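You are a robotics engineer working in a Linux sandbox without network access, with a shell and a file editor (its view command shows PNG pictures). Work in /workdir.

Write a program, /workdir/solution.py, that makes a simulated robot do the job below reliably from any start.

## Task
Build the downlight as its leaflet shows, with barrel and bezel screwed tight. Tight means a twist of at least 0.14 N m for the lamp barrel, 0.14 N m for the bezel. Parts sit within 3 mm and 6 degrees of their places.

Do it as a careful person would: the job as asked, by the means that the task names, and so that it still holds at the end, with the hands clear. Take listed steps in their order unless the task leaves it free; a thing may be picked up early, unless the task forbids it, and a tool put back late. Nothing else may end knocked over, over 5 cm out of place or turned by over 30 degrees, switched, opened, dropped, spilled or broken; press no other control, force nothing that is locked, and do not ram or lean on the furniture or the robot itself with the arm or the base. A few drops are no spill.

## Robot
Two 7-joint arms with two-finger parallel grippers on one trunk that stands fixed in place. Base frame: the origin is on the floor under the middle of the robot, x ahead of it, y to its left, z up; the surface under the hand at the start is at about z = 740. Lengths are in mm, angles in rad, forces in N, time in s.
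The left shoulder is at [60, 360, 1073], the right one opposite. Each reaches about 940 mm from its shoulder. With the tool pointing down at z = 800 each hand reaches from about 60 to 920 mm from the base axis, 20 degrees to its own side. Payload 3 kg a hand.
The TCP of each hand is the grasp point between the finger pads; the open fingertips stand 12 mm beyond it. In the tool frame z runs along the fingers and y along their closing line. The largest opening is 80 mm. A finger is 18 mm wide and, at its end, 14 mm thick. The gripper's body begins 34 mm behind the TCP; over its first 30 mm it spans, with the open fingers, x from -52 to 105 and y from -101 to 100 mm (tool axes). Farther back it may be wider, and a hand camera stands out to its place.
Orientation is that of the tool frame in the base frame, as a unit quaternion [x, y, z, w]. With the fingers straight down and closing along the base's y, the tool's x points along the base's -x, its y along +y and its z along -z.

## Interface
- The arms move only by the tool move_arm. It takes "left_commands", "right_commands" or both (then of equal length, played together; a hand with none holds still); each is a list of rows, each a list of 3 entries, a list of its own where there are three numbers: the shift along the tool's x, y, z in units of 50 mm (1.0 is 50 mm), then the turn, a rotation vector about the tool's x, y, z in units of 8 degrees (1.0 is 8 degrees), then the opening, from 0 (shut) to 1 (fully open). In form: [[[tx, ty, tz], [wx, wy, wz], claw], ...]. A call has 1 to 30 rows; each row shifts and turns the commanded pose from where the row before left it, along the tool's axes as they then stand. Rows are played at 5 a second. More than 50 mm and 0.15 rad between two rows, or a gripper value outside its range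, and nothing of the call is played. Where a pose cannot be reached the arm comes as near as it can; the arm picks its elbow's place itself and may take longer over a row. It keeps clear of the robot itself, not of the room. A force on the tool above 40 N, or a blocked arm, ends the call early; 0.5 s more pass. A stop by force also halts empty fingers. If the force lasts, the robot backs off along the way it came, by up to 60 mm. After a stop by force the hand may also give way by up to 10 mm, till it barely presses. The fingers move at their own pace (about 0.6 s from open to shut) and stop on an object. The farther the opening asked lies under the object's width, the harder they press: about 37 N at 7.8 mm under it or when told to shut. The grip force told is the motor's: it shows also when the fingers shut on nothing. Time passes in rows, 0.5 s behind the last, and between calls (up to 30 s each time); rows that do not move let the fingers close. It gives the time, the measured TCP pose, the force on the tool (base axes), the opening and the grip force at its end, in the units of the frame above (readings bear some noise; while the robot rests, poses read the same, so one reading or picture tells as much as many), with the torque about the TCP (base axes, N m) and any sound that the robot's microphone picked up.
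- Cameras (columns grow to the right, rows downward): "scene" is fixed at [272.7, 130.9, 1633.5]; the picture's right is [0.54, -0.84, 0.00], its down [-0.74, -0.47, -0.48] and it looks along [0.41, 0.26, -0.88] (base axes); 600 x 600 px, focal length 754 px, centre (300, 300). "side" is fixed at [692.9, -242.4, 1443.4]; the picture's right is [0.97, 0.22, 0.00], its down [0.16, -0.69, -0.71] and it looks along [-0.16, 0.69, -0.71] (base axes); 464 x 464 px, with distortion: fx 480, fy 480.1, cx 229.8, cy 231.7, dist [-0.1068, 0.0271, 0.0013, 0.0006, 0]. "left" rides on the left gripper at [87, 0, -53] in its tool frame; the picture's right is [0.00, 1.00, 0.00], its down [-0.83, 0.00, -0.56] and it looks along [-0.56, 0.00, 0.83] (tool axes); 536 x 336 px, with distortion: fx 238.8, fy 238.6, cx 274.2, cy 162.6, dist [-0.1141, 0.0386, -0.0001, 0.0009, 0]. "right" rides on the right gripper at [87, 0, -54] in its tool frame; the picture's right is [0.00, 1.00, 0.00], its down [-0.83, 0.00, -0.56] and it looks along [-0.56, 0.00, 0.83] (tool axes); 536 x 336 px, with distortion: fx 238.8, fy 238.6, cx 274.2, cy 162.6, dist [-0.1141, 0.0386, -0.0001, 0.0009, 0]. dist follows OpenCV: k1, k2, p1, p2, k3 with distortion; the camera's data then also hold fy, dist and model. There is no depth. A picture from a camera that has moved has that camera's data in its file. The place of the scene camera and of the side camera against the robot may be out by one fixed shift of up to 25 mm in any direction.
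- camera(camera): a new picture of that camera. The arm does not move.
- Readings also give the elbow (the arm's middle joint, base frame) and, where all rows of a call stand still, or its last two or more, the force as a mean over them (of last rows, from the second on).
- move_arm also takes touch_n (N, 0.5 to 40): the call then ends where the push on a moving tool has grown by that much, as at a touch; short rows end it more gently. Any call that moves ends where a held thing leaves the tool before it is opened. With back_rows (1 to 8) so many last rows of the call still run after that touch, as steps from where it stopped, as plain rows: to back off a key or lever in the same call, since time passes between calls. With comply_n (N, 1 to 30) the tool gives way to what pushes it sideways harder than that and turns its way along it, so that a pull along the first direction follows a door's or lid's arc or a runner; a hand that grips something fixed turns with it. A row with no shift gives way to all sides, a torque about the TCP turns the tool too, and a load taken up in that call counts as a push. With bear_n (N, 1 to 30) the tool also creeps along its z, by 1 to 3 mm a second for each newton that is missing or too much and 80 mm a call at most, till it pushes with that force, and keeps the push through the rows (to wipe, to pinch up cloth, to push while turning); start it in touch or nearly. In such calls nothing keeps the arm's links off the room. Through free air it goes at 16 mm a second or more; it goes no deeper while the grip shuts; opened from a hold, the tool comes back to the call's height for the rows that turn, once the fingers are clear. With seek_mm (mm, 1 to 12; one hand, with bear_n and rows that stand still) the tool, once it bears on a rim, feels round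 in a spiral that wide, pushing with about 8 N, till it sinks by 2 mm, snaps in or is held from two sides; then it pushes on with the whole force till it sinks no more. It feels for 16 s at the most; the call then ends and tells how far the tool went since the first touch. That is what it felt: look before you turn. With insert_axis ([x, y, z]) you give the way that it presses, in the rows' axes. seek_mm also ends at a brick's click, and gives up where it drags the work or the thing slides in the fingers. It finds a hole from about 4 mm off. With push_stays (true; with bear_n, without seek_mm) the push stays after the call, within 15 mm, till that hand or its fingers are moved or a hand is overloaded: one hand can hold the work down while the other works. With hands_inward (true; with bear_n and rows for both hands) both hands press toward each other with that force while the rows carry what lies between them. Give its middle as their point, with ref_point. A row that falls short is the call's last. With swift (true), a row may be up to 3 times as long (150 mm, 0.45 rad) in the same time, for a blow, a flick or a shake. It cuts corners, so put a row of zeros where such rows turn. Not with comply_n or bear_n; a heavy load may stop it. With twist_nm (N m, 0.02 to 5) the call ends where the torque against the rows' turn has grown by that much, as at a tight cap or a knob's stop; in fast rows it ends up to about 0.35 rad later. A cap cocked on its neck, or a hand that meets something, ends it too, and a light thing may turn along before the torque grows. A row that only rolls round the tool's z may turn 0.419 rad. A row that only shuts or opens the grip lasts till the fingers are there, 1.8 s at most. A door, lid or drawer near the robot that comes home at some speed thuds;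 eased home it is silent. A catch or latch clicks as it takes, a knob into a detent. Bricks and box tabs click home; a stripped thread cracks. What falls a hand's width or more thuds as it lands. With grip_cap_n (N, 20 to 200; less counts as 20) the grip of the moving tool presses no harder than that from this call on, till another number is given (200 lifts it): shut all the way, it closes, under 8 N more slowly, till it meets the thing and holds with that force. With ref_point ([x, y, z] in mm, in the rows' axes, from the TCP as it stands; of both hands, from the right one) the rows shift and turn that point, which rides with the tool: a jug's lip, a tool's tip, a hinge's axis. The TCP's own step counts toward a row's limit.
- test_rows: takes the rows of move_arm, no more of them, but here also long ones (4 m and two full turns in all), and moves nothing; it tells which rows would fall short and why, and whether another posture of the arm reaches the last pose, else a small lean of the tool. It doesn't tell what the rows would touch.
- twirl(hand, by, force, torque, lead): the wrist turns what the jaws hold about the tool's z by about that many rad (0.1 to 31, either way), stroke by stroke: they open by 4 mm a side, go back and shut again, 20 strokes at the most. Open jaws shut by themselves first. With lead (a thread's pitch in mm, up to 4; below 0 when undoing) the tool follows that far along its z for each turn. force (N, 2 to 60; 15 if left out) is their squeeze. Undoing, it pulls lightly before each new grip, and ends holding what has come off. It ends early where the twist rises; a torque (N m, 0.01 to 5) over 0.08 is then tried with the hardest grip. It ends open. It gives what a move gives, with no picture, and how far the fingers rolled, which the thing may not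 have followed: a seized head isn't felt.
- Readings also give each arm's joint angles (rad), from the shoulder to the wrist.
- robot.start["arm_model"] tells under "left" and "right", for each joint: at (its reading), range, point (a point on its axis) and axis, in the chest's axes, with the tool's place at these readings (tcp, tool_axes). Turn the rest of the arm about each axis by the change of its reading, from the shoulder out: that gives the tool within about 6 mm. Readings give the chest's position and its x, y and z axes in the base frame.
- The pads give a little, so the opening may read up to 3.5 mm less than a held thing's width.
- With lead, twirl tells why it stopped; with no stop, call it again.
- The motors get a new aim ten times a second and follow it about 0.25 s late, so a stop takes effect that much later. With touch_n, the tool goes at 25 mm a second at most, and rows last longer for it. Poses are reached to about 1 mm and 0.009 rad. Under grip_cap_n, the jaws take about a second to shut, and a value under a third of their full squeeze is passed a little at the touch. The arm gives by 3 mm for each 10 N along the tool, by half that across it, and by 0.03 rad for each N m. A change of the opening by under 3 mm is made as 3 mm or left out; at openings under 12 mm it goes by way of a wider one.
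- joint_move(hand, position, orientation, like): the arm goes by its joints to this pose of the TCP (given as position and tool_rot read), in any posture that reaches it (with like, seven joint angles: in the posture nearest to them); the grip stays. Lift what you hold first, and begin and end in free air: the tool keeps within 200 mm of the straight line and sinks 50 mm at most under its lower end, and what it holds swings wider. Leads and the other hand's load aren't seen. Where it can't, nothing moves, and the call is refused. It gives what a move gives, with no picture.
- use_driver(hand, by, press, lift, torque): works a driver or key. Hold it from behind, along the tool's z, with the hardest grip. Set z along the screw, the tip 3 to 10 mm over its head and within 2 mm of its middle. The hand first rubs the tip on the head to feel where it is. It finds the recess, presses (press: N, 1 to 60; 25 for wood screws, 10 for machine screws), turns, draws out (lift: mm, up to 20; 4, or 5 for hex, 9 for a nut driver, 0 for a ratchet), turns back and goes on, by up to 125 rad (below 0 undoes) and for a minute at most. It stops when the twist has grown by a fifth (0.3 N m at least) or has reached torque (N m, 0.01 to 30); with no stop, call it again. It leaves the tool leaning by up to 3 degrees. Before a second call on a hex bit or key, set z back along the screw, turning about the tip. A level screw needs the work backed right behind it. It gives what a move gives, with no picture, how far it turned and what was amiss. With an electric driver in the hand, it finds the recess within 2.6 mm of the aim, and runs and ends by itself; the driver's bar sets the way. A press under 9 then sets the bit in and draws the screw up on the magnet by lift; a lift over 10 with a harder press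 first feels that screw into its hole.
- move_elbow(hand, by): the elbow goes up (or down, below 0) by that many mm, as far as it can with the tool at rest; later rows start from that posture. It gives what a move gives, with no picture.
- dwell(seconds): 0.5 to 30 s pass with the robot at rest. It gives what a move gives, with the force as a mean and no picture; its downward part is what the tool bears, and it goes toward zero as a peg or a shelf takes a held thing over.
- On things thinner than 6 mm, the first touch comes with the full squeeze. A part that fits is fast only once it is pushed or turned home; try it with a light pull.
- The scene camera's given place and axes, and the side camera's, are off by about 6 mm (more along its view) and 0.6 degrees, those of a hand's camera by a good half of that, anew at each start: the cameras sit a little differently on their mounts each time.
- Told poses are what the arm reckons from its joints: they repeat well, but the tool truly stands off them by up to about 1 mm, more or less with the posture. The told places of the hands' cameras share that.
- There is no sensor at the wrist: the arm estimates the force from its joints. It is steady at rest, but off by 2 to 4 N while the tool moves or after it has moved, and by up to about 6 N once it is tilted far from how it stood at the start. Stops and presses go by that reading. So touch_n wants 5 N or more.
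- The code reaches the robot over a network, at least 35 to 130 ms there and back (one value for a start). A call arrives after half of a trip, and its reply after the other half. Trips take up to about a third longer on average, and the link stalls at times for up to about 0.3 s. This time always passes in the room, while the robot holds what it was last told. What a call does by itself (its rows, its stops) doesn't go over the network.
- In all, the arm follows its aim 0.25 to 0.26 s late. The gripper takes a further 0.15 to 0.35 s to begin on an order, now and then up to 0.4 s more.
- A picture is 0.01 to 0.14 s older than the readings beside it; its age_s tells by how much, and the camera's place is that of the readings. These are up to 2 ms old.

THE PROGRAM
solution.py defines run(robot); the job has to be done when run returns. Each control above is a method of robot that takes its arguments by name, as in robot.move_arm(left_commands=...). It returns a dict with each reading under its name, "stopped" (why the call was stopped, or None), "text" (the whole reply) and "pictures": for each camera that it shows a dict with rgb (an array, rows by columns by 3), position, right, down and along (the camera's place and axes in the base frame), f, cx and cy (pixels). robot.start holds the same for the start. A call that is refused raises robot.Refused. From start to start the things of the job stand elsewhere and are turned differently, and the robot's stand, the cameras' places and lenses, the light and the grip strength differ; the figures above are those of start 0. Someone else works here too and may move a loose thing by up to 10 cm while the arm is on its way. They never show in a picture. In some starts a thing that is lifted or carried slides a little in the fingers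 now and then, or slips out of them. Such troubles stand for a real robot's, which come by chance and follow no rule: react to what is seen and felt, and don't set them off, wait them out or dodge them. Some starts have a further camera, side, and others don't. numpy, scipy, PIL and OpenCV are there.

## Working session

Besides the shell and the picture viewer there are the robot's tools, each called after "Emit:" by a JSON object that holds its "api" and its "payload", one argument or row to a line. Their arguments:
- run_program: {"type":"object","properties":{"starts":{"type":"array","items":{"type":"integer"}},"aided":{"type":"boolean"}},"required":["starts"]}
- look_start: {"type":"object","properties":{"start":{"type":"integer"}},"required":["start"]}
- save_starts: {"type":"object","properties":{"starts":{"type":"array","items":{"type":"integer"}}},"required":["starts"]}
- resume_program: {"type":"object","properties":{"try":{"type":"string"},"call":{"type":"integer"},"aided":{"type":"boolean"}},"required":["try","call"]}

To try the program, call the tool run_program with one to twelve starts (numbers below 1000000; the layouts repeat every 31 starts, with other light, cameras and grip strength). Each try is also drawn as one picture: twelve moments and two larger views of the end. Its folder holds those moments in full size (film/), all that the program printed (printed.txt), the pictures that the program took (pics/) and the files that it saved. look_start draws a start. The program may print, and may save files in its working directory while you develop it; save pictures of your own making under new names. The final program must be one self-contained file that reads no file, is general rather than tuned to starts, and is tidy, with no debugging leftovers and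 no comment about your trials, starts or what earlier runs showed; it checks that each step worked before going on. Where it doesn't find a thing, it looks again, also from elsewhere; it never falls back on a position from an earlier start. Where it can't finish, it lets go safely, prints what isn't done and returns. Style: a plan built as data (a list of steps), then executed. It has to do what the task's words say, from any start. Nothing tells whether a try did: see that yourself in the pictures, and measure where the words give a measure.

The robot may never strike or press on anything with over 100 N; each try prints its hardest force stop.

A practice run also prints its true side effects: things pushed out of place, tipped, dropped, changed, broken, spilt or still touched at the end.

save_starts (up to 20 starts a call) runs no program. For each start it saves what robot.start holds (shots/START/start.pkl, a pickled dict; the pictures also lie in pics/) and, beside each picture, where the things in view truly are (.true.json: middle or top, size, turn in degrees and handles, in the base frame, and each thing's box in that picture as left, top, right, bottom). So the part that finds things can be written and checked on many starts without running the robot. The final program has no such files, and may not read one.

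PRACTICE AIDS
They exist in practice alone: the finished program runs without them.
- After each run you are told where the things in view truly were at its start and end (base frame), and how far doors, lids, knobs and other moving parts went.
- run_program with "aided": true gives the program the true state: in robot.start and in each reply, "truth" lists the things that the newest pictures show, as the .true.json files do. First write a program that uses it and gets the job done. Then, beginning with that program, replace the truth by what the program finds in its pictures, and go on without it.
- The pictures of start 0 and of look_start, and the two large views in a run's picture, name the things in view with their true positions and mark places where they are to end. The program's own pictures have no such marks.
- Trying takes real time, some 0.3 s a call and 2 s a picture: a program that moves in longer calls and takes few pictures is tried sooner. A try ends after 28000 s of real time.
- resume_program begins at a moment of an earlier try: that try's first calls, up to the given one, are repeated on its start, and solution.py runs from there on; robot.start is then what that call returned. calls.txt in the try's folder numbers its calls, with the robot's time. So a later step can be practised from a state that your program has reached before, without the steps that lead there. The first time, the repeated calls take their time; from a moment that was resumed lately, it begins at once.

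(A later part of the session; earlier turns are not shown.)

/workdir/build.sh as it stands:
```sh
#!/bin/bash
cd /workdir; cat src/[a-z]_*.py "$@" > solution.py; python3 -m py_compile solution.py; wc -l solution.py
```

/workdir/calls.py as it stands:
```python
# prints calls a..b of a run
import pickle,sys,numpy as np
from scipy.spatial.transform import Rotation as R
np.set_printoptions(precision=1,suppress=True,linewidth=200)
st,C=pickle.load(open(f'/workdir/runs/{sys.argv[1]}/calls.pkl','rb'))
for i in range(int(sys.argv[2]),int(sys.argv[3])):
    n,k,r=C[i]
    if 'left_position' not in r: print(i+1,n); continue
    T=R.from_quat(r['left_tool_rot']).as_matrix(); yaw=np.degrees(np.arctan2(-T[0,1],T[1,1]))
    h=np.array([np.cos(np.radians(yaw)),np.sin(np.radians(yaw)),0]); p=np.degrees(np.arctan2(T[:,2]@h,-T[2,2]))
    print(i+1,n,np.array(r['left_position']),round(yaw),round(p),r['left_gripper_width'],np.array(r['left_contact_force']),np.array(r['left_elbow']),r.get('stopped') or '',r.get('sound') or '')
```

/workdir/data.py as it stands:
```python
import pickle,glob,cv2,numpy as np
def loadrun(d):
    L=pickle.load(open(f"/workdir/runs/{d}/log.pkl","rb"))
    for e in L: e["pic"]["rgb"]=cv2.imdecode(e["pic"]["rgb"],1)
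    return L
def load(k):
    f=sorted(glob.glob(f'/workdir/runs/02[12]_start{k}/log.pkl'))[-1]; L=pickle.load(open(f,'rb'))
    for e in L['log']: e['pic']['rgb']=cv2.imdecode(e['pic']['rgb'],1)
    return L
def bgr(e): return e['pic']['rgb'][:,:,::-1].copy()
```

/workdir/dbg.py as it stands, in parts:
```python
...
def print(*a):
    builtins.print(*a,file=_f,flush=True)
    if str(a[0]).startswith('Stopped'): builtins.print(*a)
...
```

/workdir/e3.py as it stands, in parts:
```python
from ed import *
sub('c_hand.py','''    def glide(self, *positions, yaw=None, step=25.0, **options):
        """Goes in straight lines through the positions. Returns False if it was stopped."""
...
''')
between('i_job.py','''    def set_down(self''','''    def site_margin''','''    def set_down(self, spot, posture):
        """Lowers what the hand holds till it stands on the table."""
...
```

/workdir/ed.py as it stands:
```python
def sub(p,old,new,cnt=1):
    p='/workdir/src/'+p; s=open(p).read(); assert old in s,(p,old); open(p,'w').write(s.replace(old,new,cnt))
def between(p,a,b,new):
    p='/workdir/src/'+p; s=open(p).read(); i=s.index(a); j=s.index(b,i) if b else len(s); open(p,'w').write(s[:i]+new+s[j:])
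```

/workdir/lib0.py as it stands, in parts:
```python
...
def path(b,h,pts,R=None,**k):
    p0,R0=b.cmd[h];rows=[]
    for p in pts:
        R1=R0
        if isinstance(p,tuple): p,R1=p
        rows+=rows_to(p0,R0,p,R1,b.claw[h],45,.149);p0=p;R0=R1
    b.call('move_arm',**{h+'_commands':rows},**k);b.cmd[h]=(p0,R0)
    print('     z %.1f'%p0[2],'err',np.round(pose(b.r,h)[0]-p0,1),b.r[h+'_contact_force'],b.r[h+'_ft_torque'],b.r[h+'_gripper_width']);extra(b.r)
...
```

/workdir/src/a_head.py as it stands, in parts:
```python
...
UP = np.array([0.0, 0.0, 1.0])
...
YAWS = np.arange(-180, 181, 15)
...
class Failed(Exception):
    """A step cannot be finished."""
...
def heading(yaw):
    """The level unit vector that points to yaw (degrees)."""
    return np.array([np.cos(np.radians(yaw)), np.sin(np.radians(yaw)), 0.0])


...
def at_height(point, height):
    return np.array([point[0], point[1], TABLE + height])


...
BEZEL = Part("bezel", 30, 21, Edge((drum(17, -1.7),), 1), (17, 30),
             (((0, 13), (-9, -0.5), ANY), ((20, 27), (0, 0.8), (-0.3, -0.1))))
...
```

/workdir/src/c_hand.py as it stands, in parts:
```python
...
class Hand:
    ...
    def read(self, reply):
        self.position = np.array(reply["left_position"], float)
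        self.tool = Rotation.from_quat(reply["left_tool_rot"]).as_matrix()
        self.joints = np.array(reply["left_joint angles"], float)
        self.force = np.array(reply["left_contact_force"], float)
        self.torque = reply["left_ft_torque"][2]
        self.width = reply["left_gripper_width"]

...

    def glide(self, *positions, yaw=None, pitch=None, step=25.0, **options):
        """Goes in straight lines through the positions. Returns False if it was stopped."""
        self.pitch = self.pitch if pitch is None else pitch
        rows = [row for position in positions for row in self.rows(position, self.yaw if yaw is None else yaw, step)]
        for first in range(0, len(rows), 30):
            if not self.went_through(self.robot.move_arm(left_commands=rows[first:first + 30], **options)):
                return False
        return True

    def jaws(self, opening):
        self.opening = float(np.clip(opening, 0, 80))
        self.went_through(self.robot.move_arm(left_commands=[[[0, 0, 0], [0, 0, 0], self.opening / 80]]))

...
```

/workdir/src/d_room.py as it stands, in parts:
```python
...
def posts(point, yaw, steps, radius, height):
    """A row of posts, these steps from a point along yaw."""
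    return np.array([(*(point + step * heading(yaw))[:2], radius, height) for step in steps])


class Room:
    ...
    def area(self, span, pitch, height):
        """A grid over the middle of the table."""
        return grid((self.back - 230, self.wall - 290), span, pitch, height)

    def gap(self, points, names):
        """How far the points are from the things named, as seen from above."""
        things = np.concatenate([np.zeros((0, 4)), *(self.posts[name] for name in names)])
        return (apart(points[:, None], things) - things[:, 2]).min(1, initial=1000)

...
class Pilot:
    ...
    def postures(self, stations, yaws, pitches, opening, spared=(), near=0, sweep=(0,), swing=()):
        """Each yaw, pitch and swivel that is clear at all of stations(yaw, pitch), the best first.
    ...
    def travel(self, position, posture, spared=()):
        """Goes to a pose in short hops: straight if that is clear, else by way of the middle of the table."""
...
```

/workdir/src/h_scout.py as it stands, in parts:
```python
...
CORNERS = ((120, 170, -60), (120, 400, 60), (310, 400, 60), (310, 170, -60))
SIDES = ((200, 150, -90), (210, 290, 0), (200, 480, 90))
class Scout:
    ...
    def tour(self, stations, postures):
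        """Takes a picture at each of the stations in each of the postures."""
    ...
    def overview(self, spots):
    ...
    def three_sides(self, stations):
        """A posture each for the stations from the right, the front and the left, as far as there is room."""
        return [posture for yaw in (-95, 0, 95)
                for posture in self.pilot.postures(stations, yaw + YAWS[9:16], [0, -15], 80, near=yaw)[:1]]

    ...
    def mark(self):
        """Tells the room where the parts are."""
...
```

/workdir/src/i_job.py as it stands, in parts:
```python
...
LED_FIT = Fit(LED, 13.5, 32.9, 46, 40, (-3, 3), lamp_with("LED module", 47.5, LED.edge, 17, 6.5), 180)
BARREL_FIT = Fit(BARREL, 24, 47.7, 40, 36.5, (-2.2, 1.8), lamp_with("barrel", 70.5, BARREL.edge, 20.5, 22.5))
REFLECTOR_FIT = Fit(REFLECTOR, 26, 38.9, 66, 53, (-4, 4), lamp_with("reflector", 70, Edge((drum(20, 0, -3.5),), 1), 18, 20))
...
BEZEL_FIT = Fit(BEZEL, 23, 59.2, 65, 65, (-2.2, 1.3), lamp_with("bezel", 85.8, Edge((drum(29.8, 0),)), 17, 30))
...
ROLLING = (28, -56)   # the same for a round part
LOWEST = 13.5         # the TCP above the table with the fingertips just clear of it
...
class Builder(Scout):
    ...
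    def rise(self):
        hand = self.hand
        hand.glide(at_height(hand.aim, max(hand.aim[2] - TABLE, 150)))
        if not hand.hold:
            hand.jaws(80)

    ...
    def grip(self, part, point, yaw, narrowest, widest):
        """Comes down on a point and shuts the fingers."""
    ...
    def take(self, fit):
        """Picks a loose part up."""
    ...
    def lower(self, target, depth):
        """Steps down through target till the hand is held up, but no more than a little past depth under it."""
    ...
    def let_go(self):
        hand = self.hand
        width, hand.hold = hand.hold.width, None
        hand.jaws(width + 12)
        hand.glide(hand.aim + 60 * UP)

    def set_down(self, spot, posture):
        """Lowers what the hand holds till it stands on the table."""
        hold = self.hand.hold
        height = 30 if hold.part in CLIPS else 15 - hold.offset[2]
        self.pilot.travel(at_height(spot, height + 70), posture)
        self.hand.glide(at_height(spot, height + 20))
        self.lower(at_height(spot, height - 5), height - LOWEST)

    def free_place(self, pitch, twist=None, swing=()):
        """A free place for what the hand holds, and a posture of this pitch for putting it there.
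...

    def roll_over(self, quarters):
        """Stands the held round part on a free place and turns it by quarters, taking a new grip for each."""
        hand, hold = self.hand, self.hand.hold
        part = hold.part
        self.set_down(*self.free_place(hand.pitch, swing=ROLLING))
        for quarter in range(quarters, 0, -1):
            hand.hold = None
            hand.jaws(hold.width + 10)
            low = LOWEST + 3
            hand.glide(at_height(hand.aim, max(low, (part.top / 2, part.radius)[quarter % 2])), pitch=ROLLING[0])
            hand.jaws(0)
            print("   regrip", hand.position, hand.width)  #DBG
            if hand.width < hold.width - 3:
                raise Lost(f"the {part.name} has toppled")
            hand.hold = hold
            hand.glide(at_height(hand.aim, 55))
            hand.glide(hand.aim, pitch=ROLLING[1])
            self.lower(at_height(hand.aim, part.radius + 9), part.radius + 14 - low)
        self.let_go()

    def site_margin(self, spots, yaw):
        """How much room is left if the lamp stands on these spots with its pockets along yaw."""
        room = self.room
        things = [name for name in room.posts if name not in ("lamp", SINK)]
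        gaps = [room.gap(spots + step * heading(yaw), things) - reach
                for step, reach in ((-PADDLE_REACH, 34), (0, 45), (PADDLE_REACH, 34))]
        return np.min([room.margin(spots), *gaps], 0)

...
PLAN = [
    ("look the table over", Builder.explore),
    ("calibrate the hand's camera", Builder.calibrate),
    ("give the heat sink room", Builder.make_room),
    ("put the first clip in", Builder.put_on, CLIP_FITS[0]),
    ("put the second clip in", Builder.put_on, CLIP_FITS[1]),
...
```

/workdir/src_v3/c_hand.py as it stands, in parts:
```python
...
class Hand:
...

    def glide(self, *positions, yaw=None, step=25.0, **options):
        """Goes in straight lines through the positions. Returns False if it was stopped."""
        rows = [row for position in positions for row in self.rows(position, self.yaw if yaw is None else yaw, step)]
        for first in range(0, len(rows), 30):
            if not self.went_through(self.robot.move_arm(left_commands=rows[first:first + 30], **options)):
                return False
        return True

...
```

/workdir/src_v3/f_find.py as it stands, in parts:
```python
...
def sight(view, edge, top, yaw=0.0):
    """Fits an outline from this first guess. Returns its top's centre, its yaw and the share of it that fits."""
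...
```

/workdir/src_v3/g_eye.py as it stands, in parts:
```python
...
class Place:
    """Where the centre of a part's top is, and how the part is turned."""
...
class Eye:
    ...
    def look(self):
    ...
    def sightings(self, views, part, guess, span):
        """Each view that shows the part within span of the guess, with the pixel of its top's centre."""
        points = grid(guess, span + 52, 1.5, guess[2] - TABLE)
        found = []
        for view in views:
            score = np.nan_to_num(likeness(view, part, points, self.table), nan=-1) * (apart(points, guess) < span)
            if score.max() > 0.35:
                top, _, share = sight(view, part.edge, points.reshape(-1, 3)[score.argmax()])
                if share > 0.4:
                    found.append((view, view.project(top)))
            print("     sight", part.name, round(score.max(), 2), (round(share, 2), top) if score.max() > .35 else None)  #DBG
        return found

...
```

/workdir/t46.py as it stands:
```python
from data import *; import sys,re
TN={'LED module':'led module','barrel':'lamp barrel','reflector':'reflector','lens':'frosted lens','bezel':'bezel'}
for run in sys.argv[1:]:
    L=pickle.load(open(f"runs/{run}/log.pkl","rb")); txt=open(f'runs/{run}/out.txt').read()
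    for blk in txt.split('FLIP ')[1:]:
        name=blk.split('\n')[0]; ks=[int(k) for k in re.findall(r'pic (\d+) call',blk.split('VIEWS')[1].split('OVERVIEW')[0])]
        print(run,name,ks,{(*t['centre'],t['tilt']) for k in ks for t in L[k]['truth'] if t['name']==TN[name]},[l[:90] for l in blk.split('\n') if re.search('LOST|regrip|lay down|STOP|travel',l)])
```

View /workdir/pics/show.png

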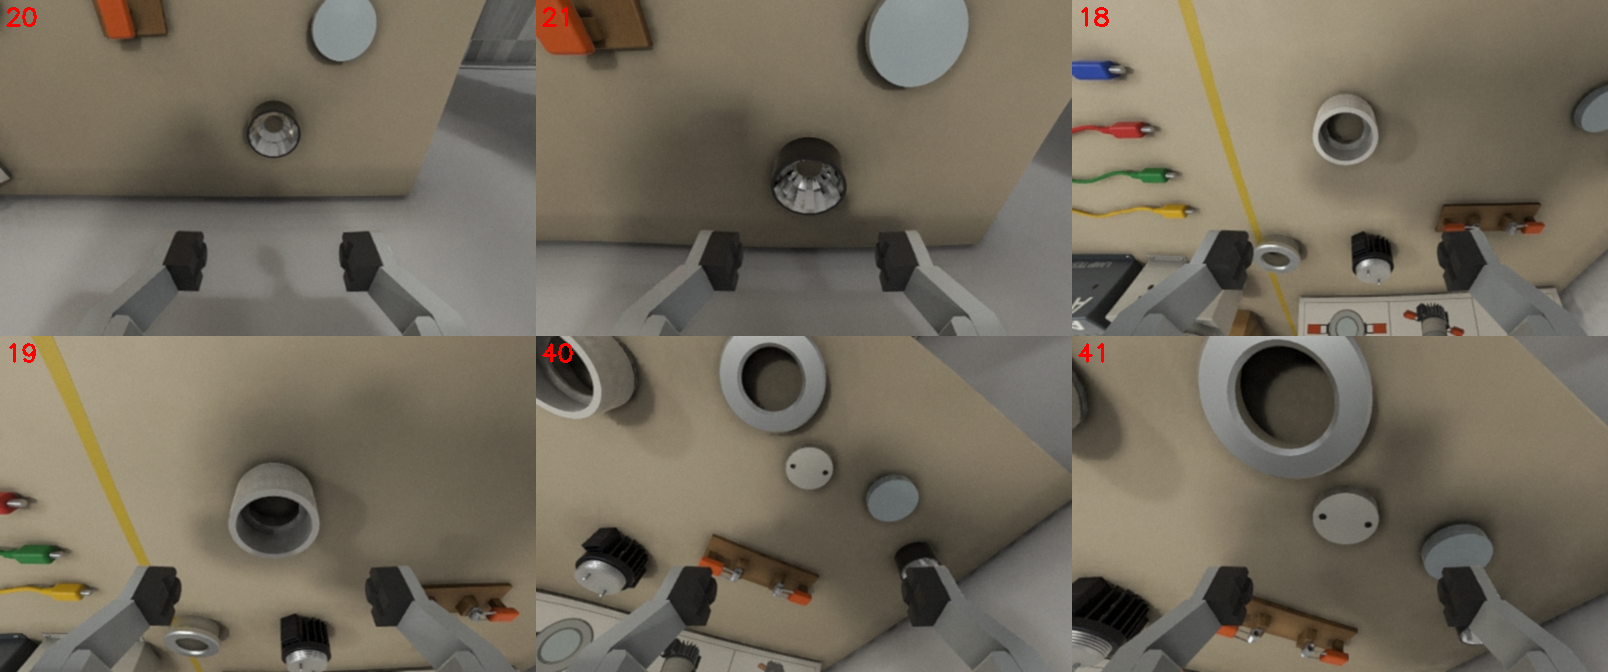

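```bash
cd /workdir && cat > sights.py <<'E'
# low likeness scores and shares in take and find_lamp contexts
import re,os,sys,collections,numpy as np
D=collections.defaultdict(list)
for run in sorted(os.listdir('runs')):
    f=f'runs/{run}/out.txt'
    if not re.match(sys.argv[1],run) or not os.path.exists(f): continue
    lines=open(f).read().split('\n'); insurvey=False
    for i,l in enumerate(lines):
        if 'search' in l: insurvey=True
        if l.startswith('survey'): insurvey=False
        m=re.match(r'     sight (.*?) (-?[\d.]+) (None|\(([\d.]+))',l)
        if m and not insurvey: D[m[1]].append((float(m[2]),float(m[4] or -1),run))
for k,v in D.items():
    v.sort(); print(k,len(v),'median',np.median([a[0] for a in v]),[(a[0],a[1],a[2][4:].replace('start','')) for a in v[:9]],'| shares',sorted(a[1] for a in v if a[1]>=0)[:5])
E
python3 sights.py '0(27|28|29|30|31|32)'
```

```text
heat sink 514 median 0.87 [(-0.0, -1.0, '10'), (-0.0, -1.0, '11'), (-0.0, -1.0, '12'), (-0.0, -1.0, '4'), (-0.0, -1.0, '4'), (-0.0, -1.0, '7'), (-0.0, -1.0, '9'), (-0.0, -1.0, '9'), (-0.0, -1.0, '9')] | shares [0.41, 0.53, 0.53, 0.57, 0.59]
LED module 38 median 0.925 [(-0.0, -1.0, '17'), (0.89, 0.94, '11'), (0.89, 0.98, '21'), (0.9, 0.99, '13'), (0.91, 0.98, '22'), (0.91, 0.99, '10'), (0.91, 1.0, '22'), (0.91, 1.0, '22'), (0.92, 0.96, '4')] | shares [0.93, 0.94, 0.95, 0.96, 0.96]
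lamp with LED 15 median 0.91 [(0.82, 0.86, '10'), (0.87, 0.71, '4'), (0.87, 0.96, '11'), (0.88, 0.87, '12'), (0.89, 0.76, '10'), (0.89, 0.9, '7'), (0.9, 0.95, '7'), (0.91, 0.95, '7'), (0.91, 0.96, '4')] | shares [0.71, 0.76, 0.82, 0.86, 0.87]
barrel 50 median 0.83 [(-0.0, -1.0, '11'), (0.6, 1.0, '15'), (0.67, 0.98, '10'), (0.77, 1.0, '12'), (0.78, 1.0, '10'), (0.78, 1.0, '14'), (0.78, 1.0, '14'), (0.79, 1.0, '11'), (0.8, 0.99, '21')] | shares [0.96, 0.97, 0.97, 0.97, 0.98]
lamp with barrel 88 median 0.84 [(0.8, 1.0, '10'), (0.81, 1.0, '11'), (0.81, 1.0, '11'), (0.81, 1.0, '12'), (0.82, 1.0, '10'), (0.82, 1.0, '10'), (0.82, 1.0, '10'), (0.82, 1.0, '10'), (0.82, 1.0, '10')] | shares [0.95, 0.96, 0.97, 0.98, 0.98]
reflector 28 median 0.79 [(0.31, -1.0, '20'), (0.48, 0.87, '4'), (0.54, 0.84, '9'), (0.6, 0.83, '14'), (0.67, 0.77, '9'), (0.71, 0.9, '20'), (0.73, 0.84, '4'), (0.75, 0.82, '13'), (0.75, 0.86, '12')] | shares [0.77, 0.81, 0.82, 0.82, 0.83]
lamp with reflector 15 median 0.84 [(0.75, 0.82, '11'), (0.8, 0.88, '4'), (0.81, 0.78, '12'), (0.81, 0.8, '10'), (0.82, 0.75, '7'), (0.83, 0.92, '10'), (0.84, 0.77, '11'), (0.84, 0.8, '7'), (0.84, 0.87, '4')] | shares [0.75, 0.77, 0.78, 0.8, 0.8]
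lens 28 median 0.93 [(0.89, 0.92, '10'), (0.91, 0.93, '7'), (0.91, 0.94, '20'), (0.91, 0.95, '11'), (0.92, 0.93, '11'), (0.92, 0.96, '14'), (0.92, 0.98, '9'), (0.92, 0.98, '13'), (0.93, 0.92, '20')] | shares [0.92, 0.92, 0.93, 0.93, 0.93]
lamp with lens 15 median 0.89 [(0.82, 0.99, '11'), (0.85, 0.97, '11'), (0.86, 0.98, '11'), (0.88, 0.96, '12'), (0.88, 0.99, '4'), (0.89, 0.93, '7'), (0.89, 0.97, '10'), (0.89, 0.99, '12'), (0.9, 0.94, '4')] | shares [0.93, 0.94, 0.95, 0.96, 0.96]
bezel 34 median 0.9 [(-0.0, -1.0, '14'), (-0.0, -1.0, '14'), (-0.0, -1.0, '14'), (-0.0, -1.0, '14'), (-0.0, -1.0, '14'), (-0.0, -1.0, '14'), (-0.0, -1.0, '14'), (-0.0, -1.0, '14'), (0.86, 0.88, '14')] | shares [0.85, 0.85, 0.85, 0.86, 0.86]
lamp with bezel 91 median 0.74 [(0.68, 0.69, '10'), (0.68, 0.69, '10'), (0.69, 0.64, '10'), (0.69, 0.69, '10'), (0.69, 0.78, '10'), (0.7, 0.6, '10'), (0.7, 0.63, '10'), (0.7, 0.68, '10'), (0.7, 0.69, '10')] | shares [0.57, 0.57, 0.57, 0.59, 0.6]
lamp with the LED module 30 median 0.92 [(0.78, 0.9, '14'), (0.8, 0.89, '14'), (0.82, 0.82, '13'), (0.83, 0.88, '15'), (0.85, 0.79, '14'), (0.85, 0.86, '21'), (0.85, 0.88, '21'), (0.85, 0.92, '17'), (0.86, 0.9, '9')] | shares [0.72, 0.78, 0.79, 0.79, 0.8]
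lamp with the barrel 122 median 0.83 [(0.79, 1.0, '9'), (0.79, 1.0, '9'), (0.8, 1.0, '9'), (0.8, 1.0, '9'), (0.8, 1.0, '9'), (0.81, 0.98, '13'), (0.81, 0.99, '9'), (0.81, 0.99, '9'), (0.81, 1.0, '15')] | shares [0.94, 0.95, 0.95, 0.96, 0.97]
lamp with the reflector 20 median 0.83 [(0.78, 0.89, '9'), (0.79, 0.79, '15'), (0.79, 0.84, '14'), (0.8, 0.89, '19'), (0.81, 0.93, '9'), (0.82, 0.86, '21'), (0.82, 0.87, '21'), (0.82, 0.89, '13'), (0.83, 0.8, '19')] | shares [0.79, 0.8, 0.82, 0.82, 0.84]
lamp with the lens 17 median 0.86 [(0.82, 0.98, '14'), (0.83, 0.88, '14'), (0.83, 0.91, '15'), (0.83, 0.98, '15'), (0.83, 0.99, '9'), (0.83, 1.0, '21'), (0.84, 1.0, '14'), (0.85, 1.0, '13'), (0.86, 0.89, '21')] | shares [0.88, 0.89, 0.91, 0.95, 0.95]
lamp with the bezel 87 median 0.77 [(0.72, 0.68, '9'), (0.72, 0.73, '9'), (0.73, 0.62, '9'), (0.73, 0.63, '9'), (0.73, 0.66, '9'), (0.73, 0.69, '9'), (0.73, 0.69, '9'), (0.73, 0.72, '15'), (0.73, 0.74, '9')] | shares [0.62, 0.63, 0.64, 0.65, 0.65]
```

```bash
cd /workdir && cat > e4.py <<'E'
from ed import *
sub('c_hand.py','''    def glide(self, *positions, yaw=None, pitch=None, step=25.0, **options):
        """Goes in straight lines through the positions. Returns False if it was stopped."""
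        self.pitch = self.pitch if pitch is None else pitch
''','''    def glide(self, *positions, yaw=None, step=25.0, **options):
        """Goes in straight lines through the positions. Returns False if it was stopped."""
''')
sub('g_eye.py','''            if score.max() > 0.35:
                top, _, share = sight(view, part.edge, points.reshape(-1, 3)[score.argmax()])
                if share > 0.4:''','''            if score.max() > 0.15:
                top, _, share = sight(view, part.edge, points.reshape(-1, 3)[score.argmax()])
                if share > max(0.4, 0.9 - score.max()):''')
sub('g_eye.py','if score.max() > .35 else','if score.max() > .15 else')
between('i_job.py','''    def roll_over''','''    def site_margin''','''    def roll_over(self, quarters):
        """Stands the held round part on a free place and turns it by quarters, taking a new grip for each."""
        hand, hold = self.hand, self.hand.hold
        part, low = hold.part, LOWEST + 3
        spot, posture = self.free_place(hand.pitch, swing=ROLLING)
        yaw, _, swivel = posture
        self.set_down(spot, posture)
        for quarter in range(quarters, 0, -1):
            self.let_go()
            self.pilot.travel(at_height(spot, 75), [yaw, ROLLING[0], swivel])
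            middle = at_height(spot, max(low, part.radius if quarter % 2 else part.top / 2))
            self.grip(part, middle, yaw, hold.width - 3, hold.width + 3)
            hand.hold = hold
            hand.glide(at_height(spot, 60))
            self.pilot.travel(at_height(spot, 60), [yaw, ROLLING[1], swivel])
            self.lower(at_height(spot, part.radius + 9), part.radius + 14 - low)
        self.let_go()

''')
E
python3 e4.py && cat > exp_flip.py <<'E'


def _views(b, top):
    def stations(yaw, _):
        return [top + 75 * UP + 25 * heading(yaw)]
    return b.tour(stations, b.three_sides(stations)) + b.tour(lambda y, p: [top + 105 * UP, top + 45 * UP], b.pilot.postures(lambda y, p: [top + 45 * UP], YAWS, [0], 80)[:1])


def _flip(b):
    quarters = 1 + int(b.hand.robot.start["left_position"][0] * 10) % 2 if False else _QU
    for fit in (BEZEL_FIT, BARREL_FIT, REFLECTOR_FIT, LED_FIT)[:2 + quarters]:
        print("FLIP", fit.part.name)
        try:
            b.take(fit)
            b.roll_over(quarters)
        except (Lost, Failed) as e:
            print("LOST", e)
        spot = at_height(b.hand.position, fit.part.top)
        b.rise()
        b.places[fit.part] = Place(spot)
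        b.mark()
        print("VIEWS", fit.part.name)
        _views(b, spot)
    print("OVERVIEW")
    b.overview(CORNERS + SIDES)
    raise Failed("experiment over")


_QU = 2
PLAN[2:] = [("flip", _flip)]
E
./build.sh exp_flip.py dbg.py
```

```text
1543 solution.py
```

Emit:
{"api": "run_program", "payload": {
  "starts": [20,24,25],
  "aided": true
}}

```text
start 20: the program ran to its end; ended at 471 s after 368 calls; force stops 0; side effects: none; picture: runs/033_start20/film.png
truly, at the start (base frame, mm): heat sink middle [661.0, 257.0, 763.0], turned -145.0 degrees; led module middle [710.0, 423.0, 744.0], turned -78.0 degrees; spring clip middle [608.0, 353.0, 754.0], turned -90.0 degrees; spring clip middle [609.0, 429.0, 754.0], turned 90.0 degrees; reflector middle [516.0, 517.0, 750.0], turned 71.0 degrees; frosted lens middle [472.0, 447.0, 746.0], turned -130.0 degrees; lamp barrel middle [440.0, 222.0, 757.0], turned 68.0 degrees; bezel middle [663.0, 139.0, 750.0], turned -140.0 degrees; blue plug middle [438.0, 28.0, 746.0], turned 90.0 degrees; red plug middle [490.0, 28.0, 746.0], turned 90.0 degrees; green plug middle [542.0, 28.0, 746.0], turned 90.0 degrees; yellow plug middle [594.0, 28.0, 746.0], turned 90.0 degrees; clip holder middle [608.0, 391.0, 748.0], turned -90.0 degrees
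truly, at the end (base frame, mm): heat sink middle [661.0, 257.0, 763.0], turned -145.0 degrees; led module middle [436.0, 252.0, 744.0], turned 156.0 degrees; spring clip middle [608.0, 353.0, 754.0], turned -90.0 degrees; spring clip middle [609.0, 429.0, 754.0], turned 90.0 degrees; reflector middle [518.0, 518.0, 750.0], turned 74.0 degrees; frosted lens middle [472.0, 447.0, 746.0], turned -130.0 degrees; lamp barrel middle [536.0, 202.0, 757.0], turned 110.0 degrees; bezel middle [440.0, 354.0, 750.0], turned -128.0 degrees; yellow plug middle [594.0, 28.0, 746.0], turned 90.0 degrees; green plug middle [542.0, 28.0, 746.0], turned 90.0 degrees; red plug middle [490.0, 28.0, 746.0], turned 90.0 degrees; blue plug middle [438.0, 28.0, 746.0], turned 90.0 degrees; clip holder middle [608.0, 391.0, 748.0], turned -90.0 degrees; downlight leaflet middle [881.0, 362.0, 873.0], turned -88.0 degrees; brown mailer left inner wall middle [543.0, -527.0, 741.0], turned to 0.0 degrees (shut 90.0, open 0.0); brown mailer left wall top middle [543.0, -564.0, 741.0], turned to 0.0 degrees (shut 90.0, open 0.0)
truly, parts that move: brown mailer left inner wall turns from 90 (shut) to 0 (open) degrees: 0 at the start, 0 to 0 on the way, 0 at the end; socket lid turns from 0 (shut) to 115 (open) degrees: -0 at the start, -0 to -0 on the way, -0 at the end; brown mailer left wall top turns from 90 (shut) to 0 (open) degrees: 0 at the start, 0 to 0 on the way, 0 at the end
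Stopped: experiment over. Not done: flip.

start 24: the program ran to its end; ended at 494 s after 408 calls; force stops 1, the hardest at 40 N; side effects: none; picture: runs/033_start24/film.png
truly, at the start (base frame, mm): heat sink middle [567.0, 479.0, 763.0], turned 126.0 degrees; led module middle [477.0, 433.0, 744.0], turned 34.0 degrees; spring clip middle [672.0, 373.0, 754.0], turned -97.0 degrees; spring clip middle [681.0, 449.0, 754.0], turned 83.0 degrees; reflector middle [562.0, 354.0, 750.0], turned -144.0 degrees; frosted lens middle [513.0, 228.0, 746.0], turned 157.0 degrees; lamp barrel middle [629.0, 186.0, 757.0], turned 101.0 degrees; bezel middle [683.0, 282.0, 750.0], turned -151.0 degrees; red plug middle [490.0, 28.0, 746.0], turned 90.0 degrees; blue plug middle [438.0, 28.0, 746.0], turned 90.0 degrees; green plug middle [542.0, 28.0, 746.0], turned 90.0 degrees; yellow plug middle [594.0, 28.0, 746.0], turned 90.0 degrees
truly, at the end (base frame, mm): heat sink middle [567.0, 479.0, 763.0], turned 126.0 degrees; led module middle [451.0, 404.0, 744.0], turned 37.0 degrees; spring clip middle [672.0, 373.0, 754.0], turned -97.0 degrees; spring clip middle [681.0, 449.0, 754.0], turned 83.0 degrees; reflector middle [553.0, 327.0, 750.0], turned -29.0 degrees; frosted lens middle [513.0, 228.0, 746.0], turned 157.0 degrees; lamp barrel middle [629.0, 253.0, 757.0], turned 123.0 degrees; bezel middle [418.0, 336.0, 750.0], turned 130.0 degrees; yellow plug middle [594.0, 28.0, 746.0], turned 90.0 degrees; green plug middle [542.0, 28.0, 746.0], turned 90.0 degrees; red plug middle [490.0, 28.0, 746.0], turned 90.0 degrees; blue plug middle [438.0, 28.0, 746.0], turned 90.0 degrees; clip holder middle [676.0, 411.0, 748.0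], turned -97.0 degrees; downlight leaflet middle [875.0, 282.0, 873.0], turned -96.0 degrees; brown mailer left inner wall middle [543.0, -527.0, 741.0], turned to 0.0 degrees (shut 90.0, open 0.0); brown mailer left wall top middle [543.0, -564.0, 741.0], turned to 0.0 degrees (shut 90.0, open 0.0)
truly, parts that move: socket lid turns from 0 (shut) to 115 (open) degrees: -0 at the start, -0 to -0 on the way, -0 at the end; brown mailer left inner wall turns from 90 (shut) to 0 (open) degrees: 0 at the start, 0 to 0 on the way, 0 at the end; brown mailer left wall top turns from 90 (shut) to 0 (open) degrees: 0 at the start, 0 to 0 on the way, 0 at the end
Stopped: experiment over. Not done: flip.

start 25: the program ran to its end; ended at 513 s after 430 calls; force stops 0; side effects: none; picture: runs/033_start25/film.png
truly, at the start (base frame, mm): heat sink middle [636.0, 271.0, 763.0], turned 32.0 degrees; led module middle [586.0, 579.0, 744.0], turned 21.0 degrees; spring clip middle [667.0, 373.0, 754.0], turned -130.0 degrees; spring clip middle [716.0, 432.0, 754.0], turned 50.0 degrees; reflector middle [544.0, 297.0, 750.0], turned 72.0 degrees; frosted lens middle [661.0, 158.0, 746.0], turned -48.0 degrees; lamp barrel middle [563.0, 373.0, 757.0], turned -123.0 degrees; bezel middle [471.0, 201.0, 750.0], turned -22.0 degrees; blue plug middle [438.0, 78.0, 746.0], turned 90.0 degrees; red plug middle [490.0, 78.0, 746.0], turned 90.0 degrees; green plug middle [542.0, 78.0, 746.0], turned 90.0 degrees; yellow plug middle [594.0, 78.0, 746.0], turned 90.0 degrees; clip holder middle [692.0, 402.0, 748.0], turned -130.0 degrees
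truly, at the end (base frame, mm): heat sink middle [636.0, 271.0, 763.0], turned 32.0 degrees; led module middle [540.0, 383.0, 744.0], turned 169.0 degrees; spring clip middle [667.0, 373.0, 754.0], turned -130.0 degrees; spring clip middle [716.0, 432.0, 754.0], turned 50.0 degrees; reflector middle [497.0, 302.0, 750.0], turned 88.0 degrees; frosted lens middle [661.0, 158.0, 746.0], turned -48.0 degrees; lamp barrel middle [589.0, 452.0, 757.0], turned 107.0 degrees; bezel middle [447.0, 459.0, 750.0], turned 6.0 degrees; yellow plug middle [594.0, 78.0, 746.0], turned 90.0 degrees; green plug middle [542.0, 78.0, 746.0], turned 90.0 degrees; red plug middle [490.0, 78.0, 746.0], turned 90.0 degrees; clip holder middle [692.0, 402.0, 748.0], turned -130.0 degrees; blue plug middle [438.0, 78.0, 746.0], turned 90.0 degrees; downlight leaflet middle [916.0, 361.0, 873.0], turned -99.0 degrees; brown mailer left inner wall middle [543.0, -477.0, 741.0], turned to 0.0 degrees (shut 90.0, open 0.0); brown mailer left wall top middle [543.0, -514.0, 741.0], turned to 0.0 degrees (shut 90.0, open 0.0)
truly, parts that move: brown mailer left inner wall turns from 90 (shut) to 0 (open) degrees: 0 at the start, 0 to 0 on the way, 0 at the end; brown mailer left wall top turns from 90 (shut) to 0 (open) degrees: 0 at the start, 0 to 0 on the way, 0 at the end; socket lid turns from 0 (shut) to 115 (open) degrees: -0 at the start, -0 to -0 on the way, -0 at the end; brown mailer left outer wall turns from 90 (shut) to 0 (open) degrees: -0 at the start, -0 to -0 on the way, -0 at the end
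Stopped: experiment over. Not done: flip.
```

```bash
cd /workdir && sed -i 's/LOST|regrip|lay down|STOP|travel/LOST|   grip|lay down|STOP|travel/' t46.py && python3 t46.py 033_start20 033_start24 033_start25 | cut -c1-520; grep -A32 "FLIP bezel" runs/033_start25/out.txt | cut -c1-150 | tail -24
```

```text
033_start20 bezel [15, 16, 17, 18, 19] {(440.0, 354.0, 750.0, 0)} ['   grip [-0.18 -0.04 -0.2 ] 58.8', 'lay down [482.77 327.   740.  ] [-15.    0.   -0.5]', '   grip [-0.37  0.3  -0.4 ] 59.0', '   grip [0.03 0.4  0.1 ] 0.0', 'LOST the bezel is not between the fingers']
033_start20 barrel [23, 24, 25, 26, 27] {(536.0, 202.0, 757.0, 180)} ['   grip [-0.2  -0.21 -0.3 ] 47.8', 'lay down [532.77 202.   740.  ] [ 0.   0.  -0.5]', '   grip [ 0.33  0.   -0.2 ] 48.0', '   grip [0.53 0.3  0.  ] 47.5']
033_start20 reflector [31, 32, 33, 34] {(518.0, 518.0, 750.0, 0)} ['   grip [-0.24  0.66  0.3 ] 37.7', '      STOP move_arm stopped in row 4 (left hand): the held thing left the tool; the comman', 'LOST the reflector slips out of the fingers', '   travel gap 14.0 -0.5 [531.97 497.85 835.   -50.   -15.    -0.5 ]']
033_start20 LED module [38, 39, 40, 41, 42] {(436.0, 252.0, 744.0, 180)} ['   grip [ 0.05  0.53 -0.1 ] 32.9', 'lay down [432.77 252.   740.  ] [-60.    0.   -0.5]', '   grip [-0.27  0.2  -0.2 ] 32.6', '   grip [ 0.43  0.2  -0.3 ] 33.1']
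033_start24 bezel [15, 16, 17, 18, 19] {(418.0, 337.0, 750.0, 0)} ['   grip [ 0.17 -0.41 -0.4 ] 58.9', 'lay down [453.08 327.   740.  ] [-15.    0.   -0.5]', '   grip [ 0.12 -0.4   0.  ] 58.9', '   grip [ 0.32 -0.5   0.1 ] 0.0', 'LOST the bezel is not between the fingers']
033_start24 barrel [23, 24, 25, 26, 27] {(629.0, 253.0, 757.0, 180)} ['   grip [-0.04 -0.15  0.2 ] 47.0', 'lay down [628.08 252.   740.  ] [45.   0.  -0.5]', '   grip [ 0.12 -0.5   0.1 ] 47.1', '   grip [ 0.22  0.2  -0.2 ] 47.0']
033_start24 reflector [31, 32, 33, 34, 35] {(553.0, 327.0, 750.0, 180)} ['   grip [-0.4   0.23  0.  ] 37.8', 'lay down [553.08 327.   740.  ] [-75.    0.   -0.5]', '   grip [ 0.02 -0.3  -0.7 ] 38.2', '   grip [-0.18  0.2  -0.1 ] 38.1']
033_start24 LED module [39, 40, 41, 42, 43] {(451.0, 404.0, 744.0, 180)} ['   grip [ 0.35 -0.25 -0.3 ] 33.0', 'lay down [453.08 427.   740.  ] [-120.     0.    -0.5]', '   travel gap 12.4 None [ 453.08  427.    815.   -120.     28.     -0.5 ]', '   grip [ 0.02  0.6  -0.2 ] 32.8', '      STOP move_arm stopped in row 2 (left hand): the force on the tool changed by as much', '   travel gap 12.4 None [ 453.08  427.    815.   -120.     28.     -0.5 ]', '      STOP move_arm stopped in row 1 (left hand): the force on the 
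033_start25 bezel [15, 16, 17, 18, 19] {(447.0, 459.0, 750.0, 0)} ['   grip [-0.1  -0.39  0.4 ] 59.2', 'lay down [466.83 429.   740.  ] [-60.    0.   -0.5]', '   grip [-0.23 -0.9   0.2 ] 59.2', '   grip [0.07 0.6  0.  ] 0.0', 'LOST the bezel is not between the fingers']
033_start25 barrel [23, 24, 25, 26, 27] {(589.0, 452.0, 757.0, 180)} ['   grip [ 0.03 -0.25 -0.6 ] 47.7', 'lay down [591.83 454.   740.  ] [-135.     0.    -0.1]', '   grip [ 0.27  0.   -0.2 ] 48.0', '   grip [ 0.37  0.3  -0.6 ] 47.6']
033_start25 reflector [31, 32, 33, 34, 35] {(497.0, 302.0, 750.0, 180)} ['   grip [-0.33 -0.2  -0.3 ] 38.0', 'lay down [491.83 304.   740.  ] [-15.    0.   -0.5]', '   grip [-0.33 -0.2  -0.5 ] 38.1', '   grip [-0.03 -0.1   0.3 ] 38.0']
033_start25 LED module [39, 40, 41, 42, 43] {(540.0, 383.0, 744.0, 180)} ['   travel gap 12.8 None [586.01 579.24 852.5   90.     0.    -0.5 ]', '   grip [-0.07  0.28 -0.3 ] 33.1', 'lay down [541.83 379.   740.  ] [-75.    0.   -0.5]', '   grip [ 0.07 -0.8  -0.1 ] 33.1', '   grip [-0.13 -0.6   0.  ] 33.0']
     pic 14 call 47 ('sink', 636, 271, 763, 32, 0)
lay down [466.83 429.   740.  ] [-60.    0.   -0.5]
       -2.2 [ 0.37 -0.3   2.6 ] [-0.3 -1.2 -0.6]
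       -1.0 [ 0.37 -0.2   1.7 ] [ 0.4 -2.2  0. ]
       0.2 [ 0.27 -0.2   0.6 ] [ 0.5 -2.1 -0.3]
       1.4 [ 0.27  0.1  -0.5 ] [ 0.  -1.8 -1.1]
       2.6 [ 0.37  0.   -1.7 ] [ 0.4 -1.3 -1.4]
       3.8 [ 0.57 -0.1  -2.8 ] [ 0.5 -1.7 -1.3]
       5.0 [ 0.57 -0.3  -4.1 ] [ 0.8 -2.  -0.9]
       6.2 [ 0.47 -0.1  -5.4 ] [ 1.  -2.3 -0.9]
       7.4 [ 0.37 -0.2  -6.5 ] [ 0.7 -1.9 -0.8]
       8.6 [ 0.07  0.9  -8.4 ] [ 0.2 -1.5 -1.1]
       9.8 [-0.03  0.6  -9.4 ] [ 0.4 -1.5 -0.8]
       11.0 [  0.07   0.9  -10.  ] [ 0.4 -0.7 -0.2]
       12.2 [  0.17   0.9  -10.  ] [ 0.1 -1.1  3. ]
   grip [-0.23 -0.9   0.2 ] 59.2
       -2.2 [-0.03  0.2   2.3 ] [-0.9 -1.7  0. ]
       -1.0 [-0.03  0.    1.1 ] [-1.3 -1.7 -0.4]
       0.2 [-0.13  0.3   0.  ] [-1.4 -1.  -0.4]
       1.4 [-0.03  0.2  -1.1 ] [-1.2 -0.3 -1.1]
       2.6 [-0.13  0.3  -2.8 ] [-0.8 -0.5 -2.1]
       3.8 [ 0.07  0.4  -3.7 ] [-0.8 -0.4 -1.8]
       5.0 [ 0.07  0.3  -4.8 ] [-1.3  0.  -1.4]
       6.2 [-0.03  0.6  -6.  ] [-1.   0.  -1.8]
```

```bash
cd /workdir && grep -A75 "FLIP LED" runs/033_start24/out.txt | cut -c1-260 | grep -v "^       [0-9-]" | tail -22; grep -n "STOP" runs/033_start24/out.txt | cut -c1-100; python3 - <<'E'
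import pickle
st,C=pickle.load(open('/workdir/runs/033_start24/calls.pkl','rb'))
print([i for i,c in enumerate(C) if c[2].get('stopped')])
E
```

```text
   grip [ 0.02  0.6  -0.2 ] 32.8
      STOP move_arm stopped in row 2 (left hand): the force on the tool changed by as much as was asked; the commanded pose now lies on the row's line, as far along as the tool got time_s: 434.7 left_position: [453.3, 427.6, 778.6] left_tool_rot: [0.765, 0.441
   travel gap 12.4 None [ 453.08  427.    815.   -120.     28.     -0.5 ]
      STOP move_arm stopped in row 1 (left hand): the force on the tool passed its limit at 40 N (the readings are from after the stop); the commanded pose is now the measured one time_s: 450.2 left_position: [453.3, 427.8, 759.5] left_tool_rot: [0.84, 0.486, 
   grip [0.22 0.8  2.5 ] 0.0
LOST the LED module is not between the fingers
VIEWS LED module
     pic 39 call 373 ('sink', 567, 479, 763, 126, 0)
     pic 40 call 376 ('sink', 567, 479, 763, 126, 0)
     pic 41 call 379 ('sink', 567, 479, 763, 126, 0)
     pic 42 call 382 ('sink', 567, 479, 763, 126, 0)
     pic 43 call 384 ('sink', 567, 479, 763, 126, 0)
OVERVIEW
     pic 44 call 387 ('sink', 567, 479, 763, 126, 0)
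     pic 45 call 391 ('sink', 567, 479, 763, 126, 0)
     pic 46 call 394 ('sink', 567, 479, 763, 126, 0)
     pic 47 call 398 ('sink', 567, 479, 763, 126, 0)
     pic 48 call 400 ('sink', 567, 479, 763, 126, 0)
     pic 49 call 403 ('sink', 567, 479, 763, 126, 0)
     pic 50 call 406 ('sink', 567, 479, 763, 126, 0)
Stopped: experiment over. Not done: flip.
     pic 51 call 407 ('sink', 567, 479, 763, 126, 0)
295:      STOP move_arm stopped in row 2 (left hand): the force on the tool changed by as much as wa
298:      STOP move_arm stopped in row 1 (left hand): the force on the tool passed its limit at 40 N
[357, 367]
```

```bash
cd /workdir && python3 calls.py 033_start24 346 370 | cut -c1-170; sed -n 290,299p runs/033_start24/out.txt | cut -c1-100
```

```text
347 move_arm [455.3 426.8 753.5] -121 0 33.0 [ 1.6 -1.6 -0.7] [ 258.   354.  1333.1]  
348 move_arm [455.3 426.9 753.5] -121 0 45.0 [ 1.4 -1.6 -0.6] [ 258.   354.  1333.1]  
349 move_arm [454.6 426.7 813.4] -121 0 45.0 [ 1.5 -0.9  0.4] [ 197.1  353.  1369.1]  
350 joint_move [453.4 427.3 815.5] -120 28 45.0 [-2.9 -1.8  1.1] [ 229.1  363.1 1351.9]  
351 move_arm [453.1 426.4 815.3] -120 28 45.0 [-2.7 -1.5  1.3] [ 229.2  363.1 1353.1]  
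352 move_arm [453.3 427.5 756.3] -120 28 45.0 [-2.8 -2.4  1.3] [ 275.1  360.8 1318.9]  
353 move_arm [453.1 427.6 756.3] -120 28 32.8 [-3.  -2.5  1.1] [ 275.1  360.8 1318.9]  
354 move_arm [452.6 426.8 799.2] -120 28 32.8 [-1.4 -2.7 -0.6] [ 240.   364.  1344.9]  
355 joint_move [452.1 427.7 800.3] -120 0 32.7 [-0.1 -2.1  0.2] [ 212.   338.9 1361.1]  
356 joint_move [453.7 426.6 799.8] -120 -28 32.7 [ 3.8 -0.5 -0.6] [ 215.9  352.9 1360. ]  
357 joint_move [453.2 426.5 799.8] -120 -56 32.7 [ 4.6  1.  -2.5] [ 224.9  293.9 1347. ]  
358 move_arm [453.3 427.6 778.6] -120 -56 32.8 [4.2 1.8 0. ] [ 244.   282.1 1331. ] stopped in row 2 (left hand): the force on the tool changed by as much as was asked; t
359 move_arm [453.6 427.9 774. ] -120 -54 32.8 [ 5.3  8.3 22.9] [ 247.   286.  1331.1]  
360 move_arm [454.1 428.4 776.2] -120 -55 32.7 [6.  3.7 8.8] [ 246.2  283.8 1329.8]  
361 move_arm [454.1 428.2 776.3] -120 -55 44.8 [ 6.  -0.3 -1.3] [ 246.  284. 1331.]  
362 move_arm [452.9 428.1 833.8] -120 -56 44.8 [ 5.6  1.2 -0.5] [ 191.1  320.1 1369.9]  
363 joint_move [453.3 428.2 828.2] -120 -28 44.8 [ 3.2  0.1 -1.1] [ 183.   362.9 1375.9]  
364 joint_move [453.3 427.  821.5] -120 0 44.8 [ 1.9 -1.6 -0.6] [ 188.9  348.  1373.1]  
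365 joint_move [453.4 427.  815. ] -120 28 44.8 [-3.2 -2.   0.2] [ 229.   363.  1352.1]  
366 move_arm [453.4 427.1 815. ] -120 28 44.8 [-3.1 -2.3  0. ] [ 229.   364.2 1352. ]  
367 move_arm [452.5 427.3 757. ] -120 28 44.8 [-1.7 -2.4  1.2] [ 274.2  361.  1318.9]  
368 move_arm [453.3 427.8 759.5] -120 28 0.0 [-2.4 -2.8  2.8] [ 272.9  362.  1321. ] stopped in row 1 (left hand): the force on the tool passed its limit at 40 N (the rea
369 move_arm [453.8 427.9 758.7] -120 28 45.3 [-2.4 -2.7  0.4] [ 272.8  361.8 1319.9]  
370 move_arm [453.3 427.9 889.2] -120 28 45.3 [-2.8 -2.2 -0.4] [ 165.   379.1 1382.1]  
       9.8 [ 1.22 -0.2  -9.9 ] [ 2.  -1.  -0.8]
       11.0 [  1.32   0.   -10.1 ] [ 1.5 -0.9  2. ]
       12.2 [  1.32   0.   -10.1 ] [ 0.6 -1.   5.9]
   travel gap 12.4 None [ 453.08  427.    815.   -120.     28.     -0.5 ]
   grip [ 0.02  0.6  -0.2 ] 32.8
      STOP move_arm stopped in row 2 (left hand): the force on the tool changed by as much as was as
       -2.2 [0.52 0.9  8.  ] [ 5.3  8.3 22.9]
   travel gap 12.4 None [ 453.08  427.    815.   -120.     28.     -0.5 ]
      STOP move_arm stopped in row 1 (left hand): the force on the tool passed its limit at 40 N (th
   grip [0.22 0.8  2.5 ] 0.0
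```

```bash
cd /workdir && cat > exp_side.py <<'E'


def _views(b, top):
    def stations(yaw, _):
        return [top + 75 * UP + 25 * heading(yaw)]
    return b.tour(stations, b.three_sides(stations)) + b.tour(lambda y, p: [top + 105 * UP, top + 45 * UP], b.pilot.postures(lambda y, p: [top + 45 * UP], YAWS, [0], 80)[:1])


def _true(b, name):
    for t in _log[-1]["truth"]:
        if t["name"] == name:
            return np.array(t["centre"])


def _invert_bezel(b):
    hand = b.hand
    b.take(BEZEL_FIT)
    hold = hand.hold
    spots = b.room.area(250, 25, 0).reshape(-1, 3)
    margin = np.minimum(b.room.margin(spots), b.room.gap(spots, b.room.posts) - 60)
    for spot in spots[np.argsort(-margin)[:40]]:
        ps = b.pilot.postures(lambda y, p: [at_height(spot, 66 if p < 0 else 17)], YAWS, [hand.pitch], 70, swing=(28, -90))
        if len(ps):
            break
    yaw, _, swivel = ps[0]
    b.set_down(spot, ps[0])
    b.let_go()
    b.pilot.travel(at_height(spot, 75), [yaw, 28, swivel])
    b.grip(BEZEL, at_height(spot, 17), yaw, 50, 70)
    hand.hold = hold
    hand.glide(at_height(spot, 90))
    b.pilot.travel(at_height(spot, 90), [yaw, -89, swivel])
    b.pilot.travel(at_height(spot, 66), [yaw, -89, swivel])
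    hand.hold = None
    hand.jaws(80)
    b.pilot.travel(at_height(spot, 130), [yaw, -89, swivel])
    b.pilot.travel(at_height(spot, 150), [yaw, 0, swivel])


def _flip(b):
    for fit, name in ((BEZEL_FIT, "bezel"), (BARREL_FIT, "lamp barrel"), (REFLECTOR_FIT, "reflector")):
        print("FLIP", fit.part.name)
        try:
            if fit is BEZEL_FIT:
                _invert_bezel(b)
            else:
                b.take(fit)
                b.roll_over(1)
        except (Lost, Failed) as e:
            print("LOST", e)
        spot = at_height(b.hand.position, 30)
        b.rise()
        b.pilot.travel(at_height(spot, 150), [b.hand.yaw, 0, b.hand.joints[2]])
        b.eye.look()
        if _true(b, name) is not None:
            spot = at_height(_true(b, name), 30)
        b.places[fit.part] = Place(spot)
        b.mark()
        b.room.posts[fit.part][:, 2:] = 32, 50
        print("VIEWS", fit.part.name)
        _views(b, spot)
    print("OVERVIEW")
    b.overview(CORNERS + SIDES)
    raise Failed("experiment over")


PLAN[2:] = [("flip", _flip)]
E
./build.sh exp_side.py dbg.py
```

```text
1580 solution.py
```

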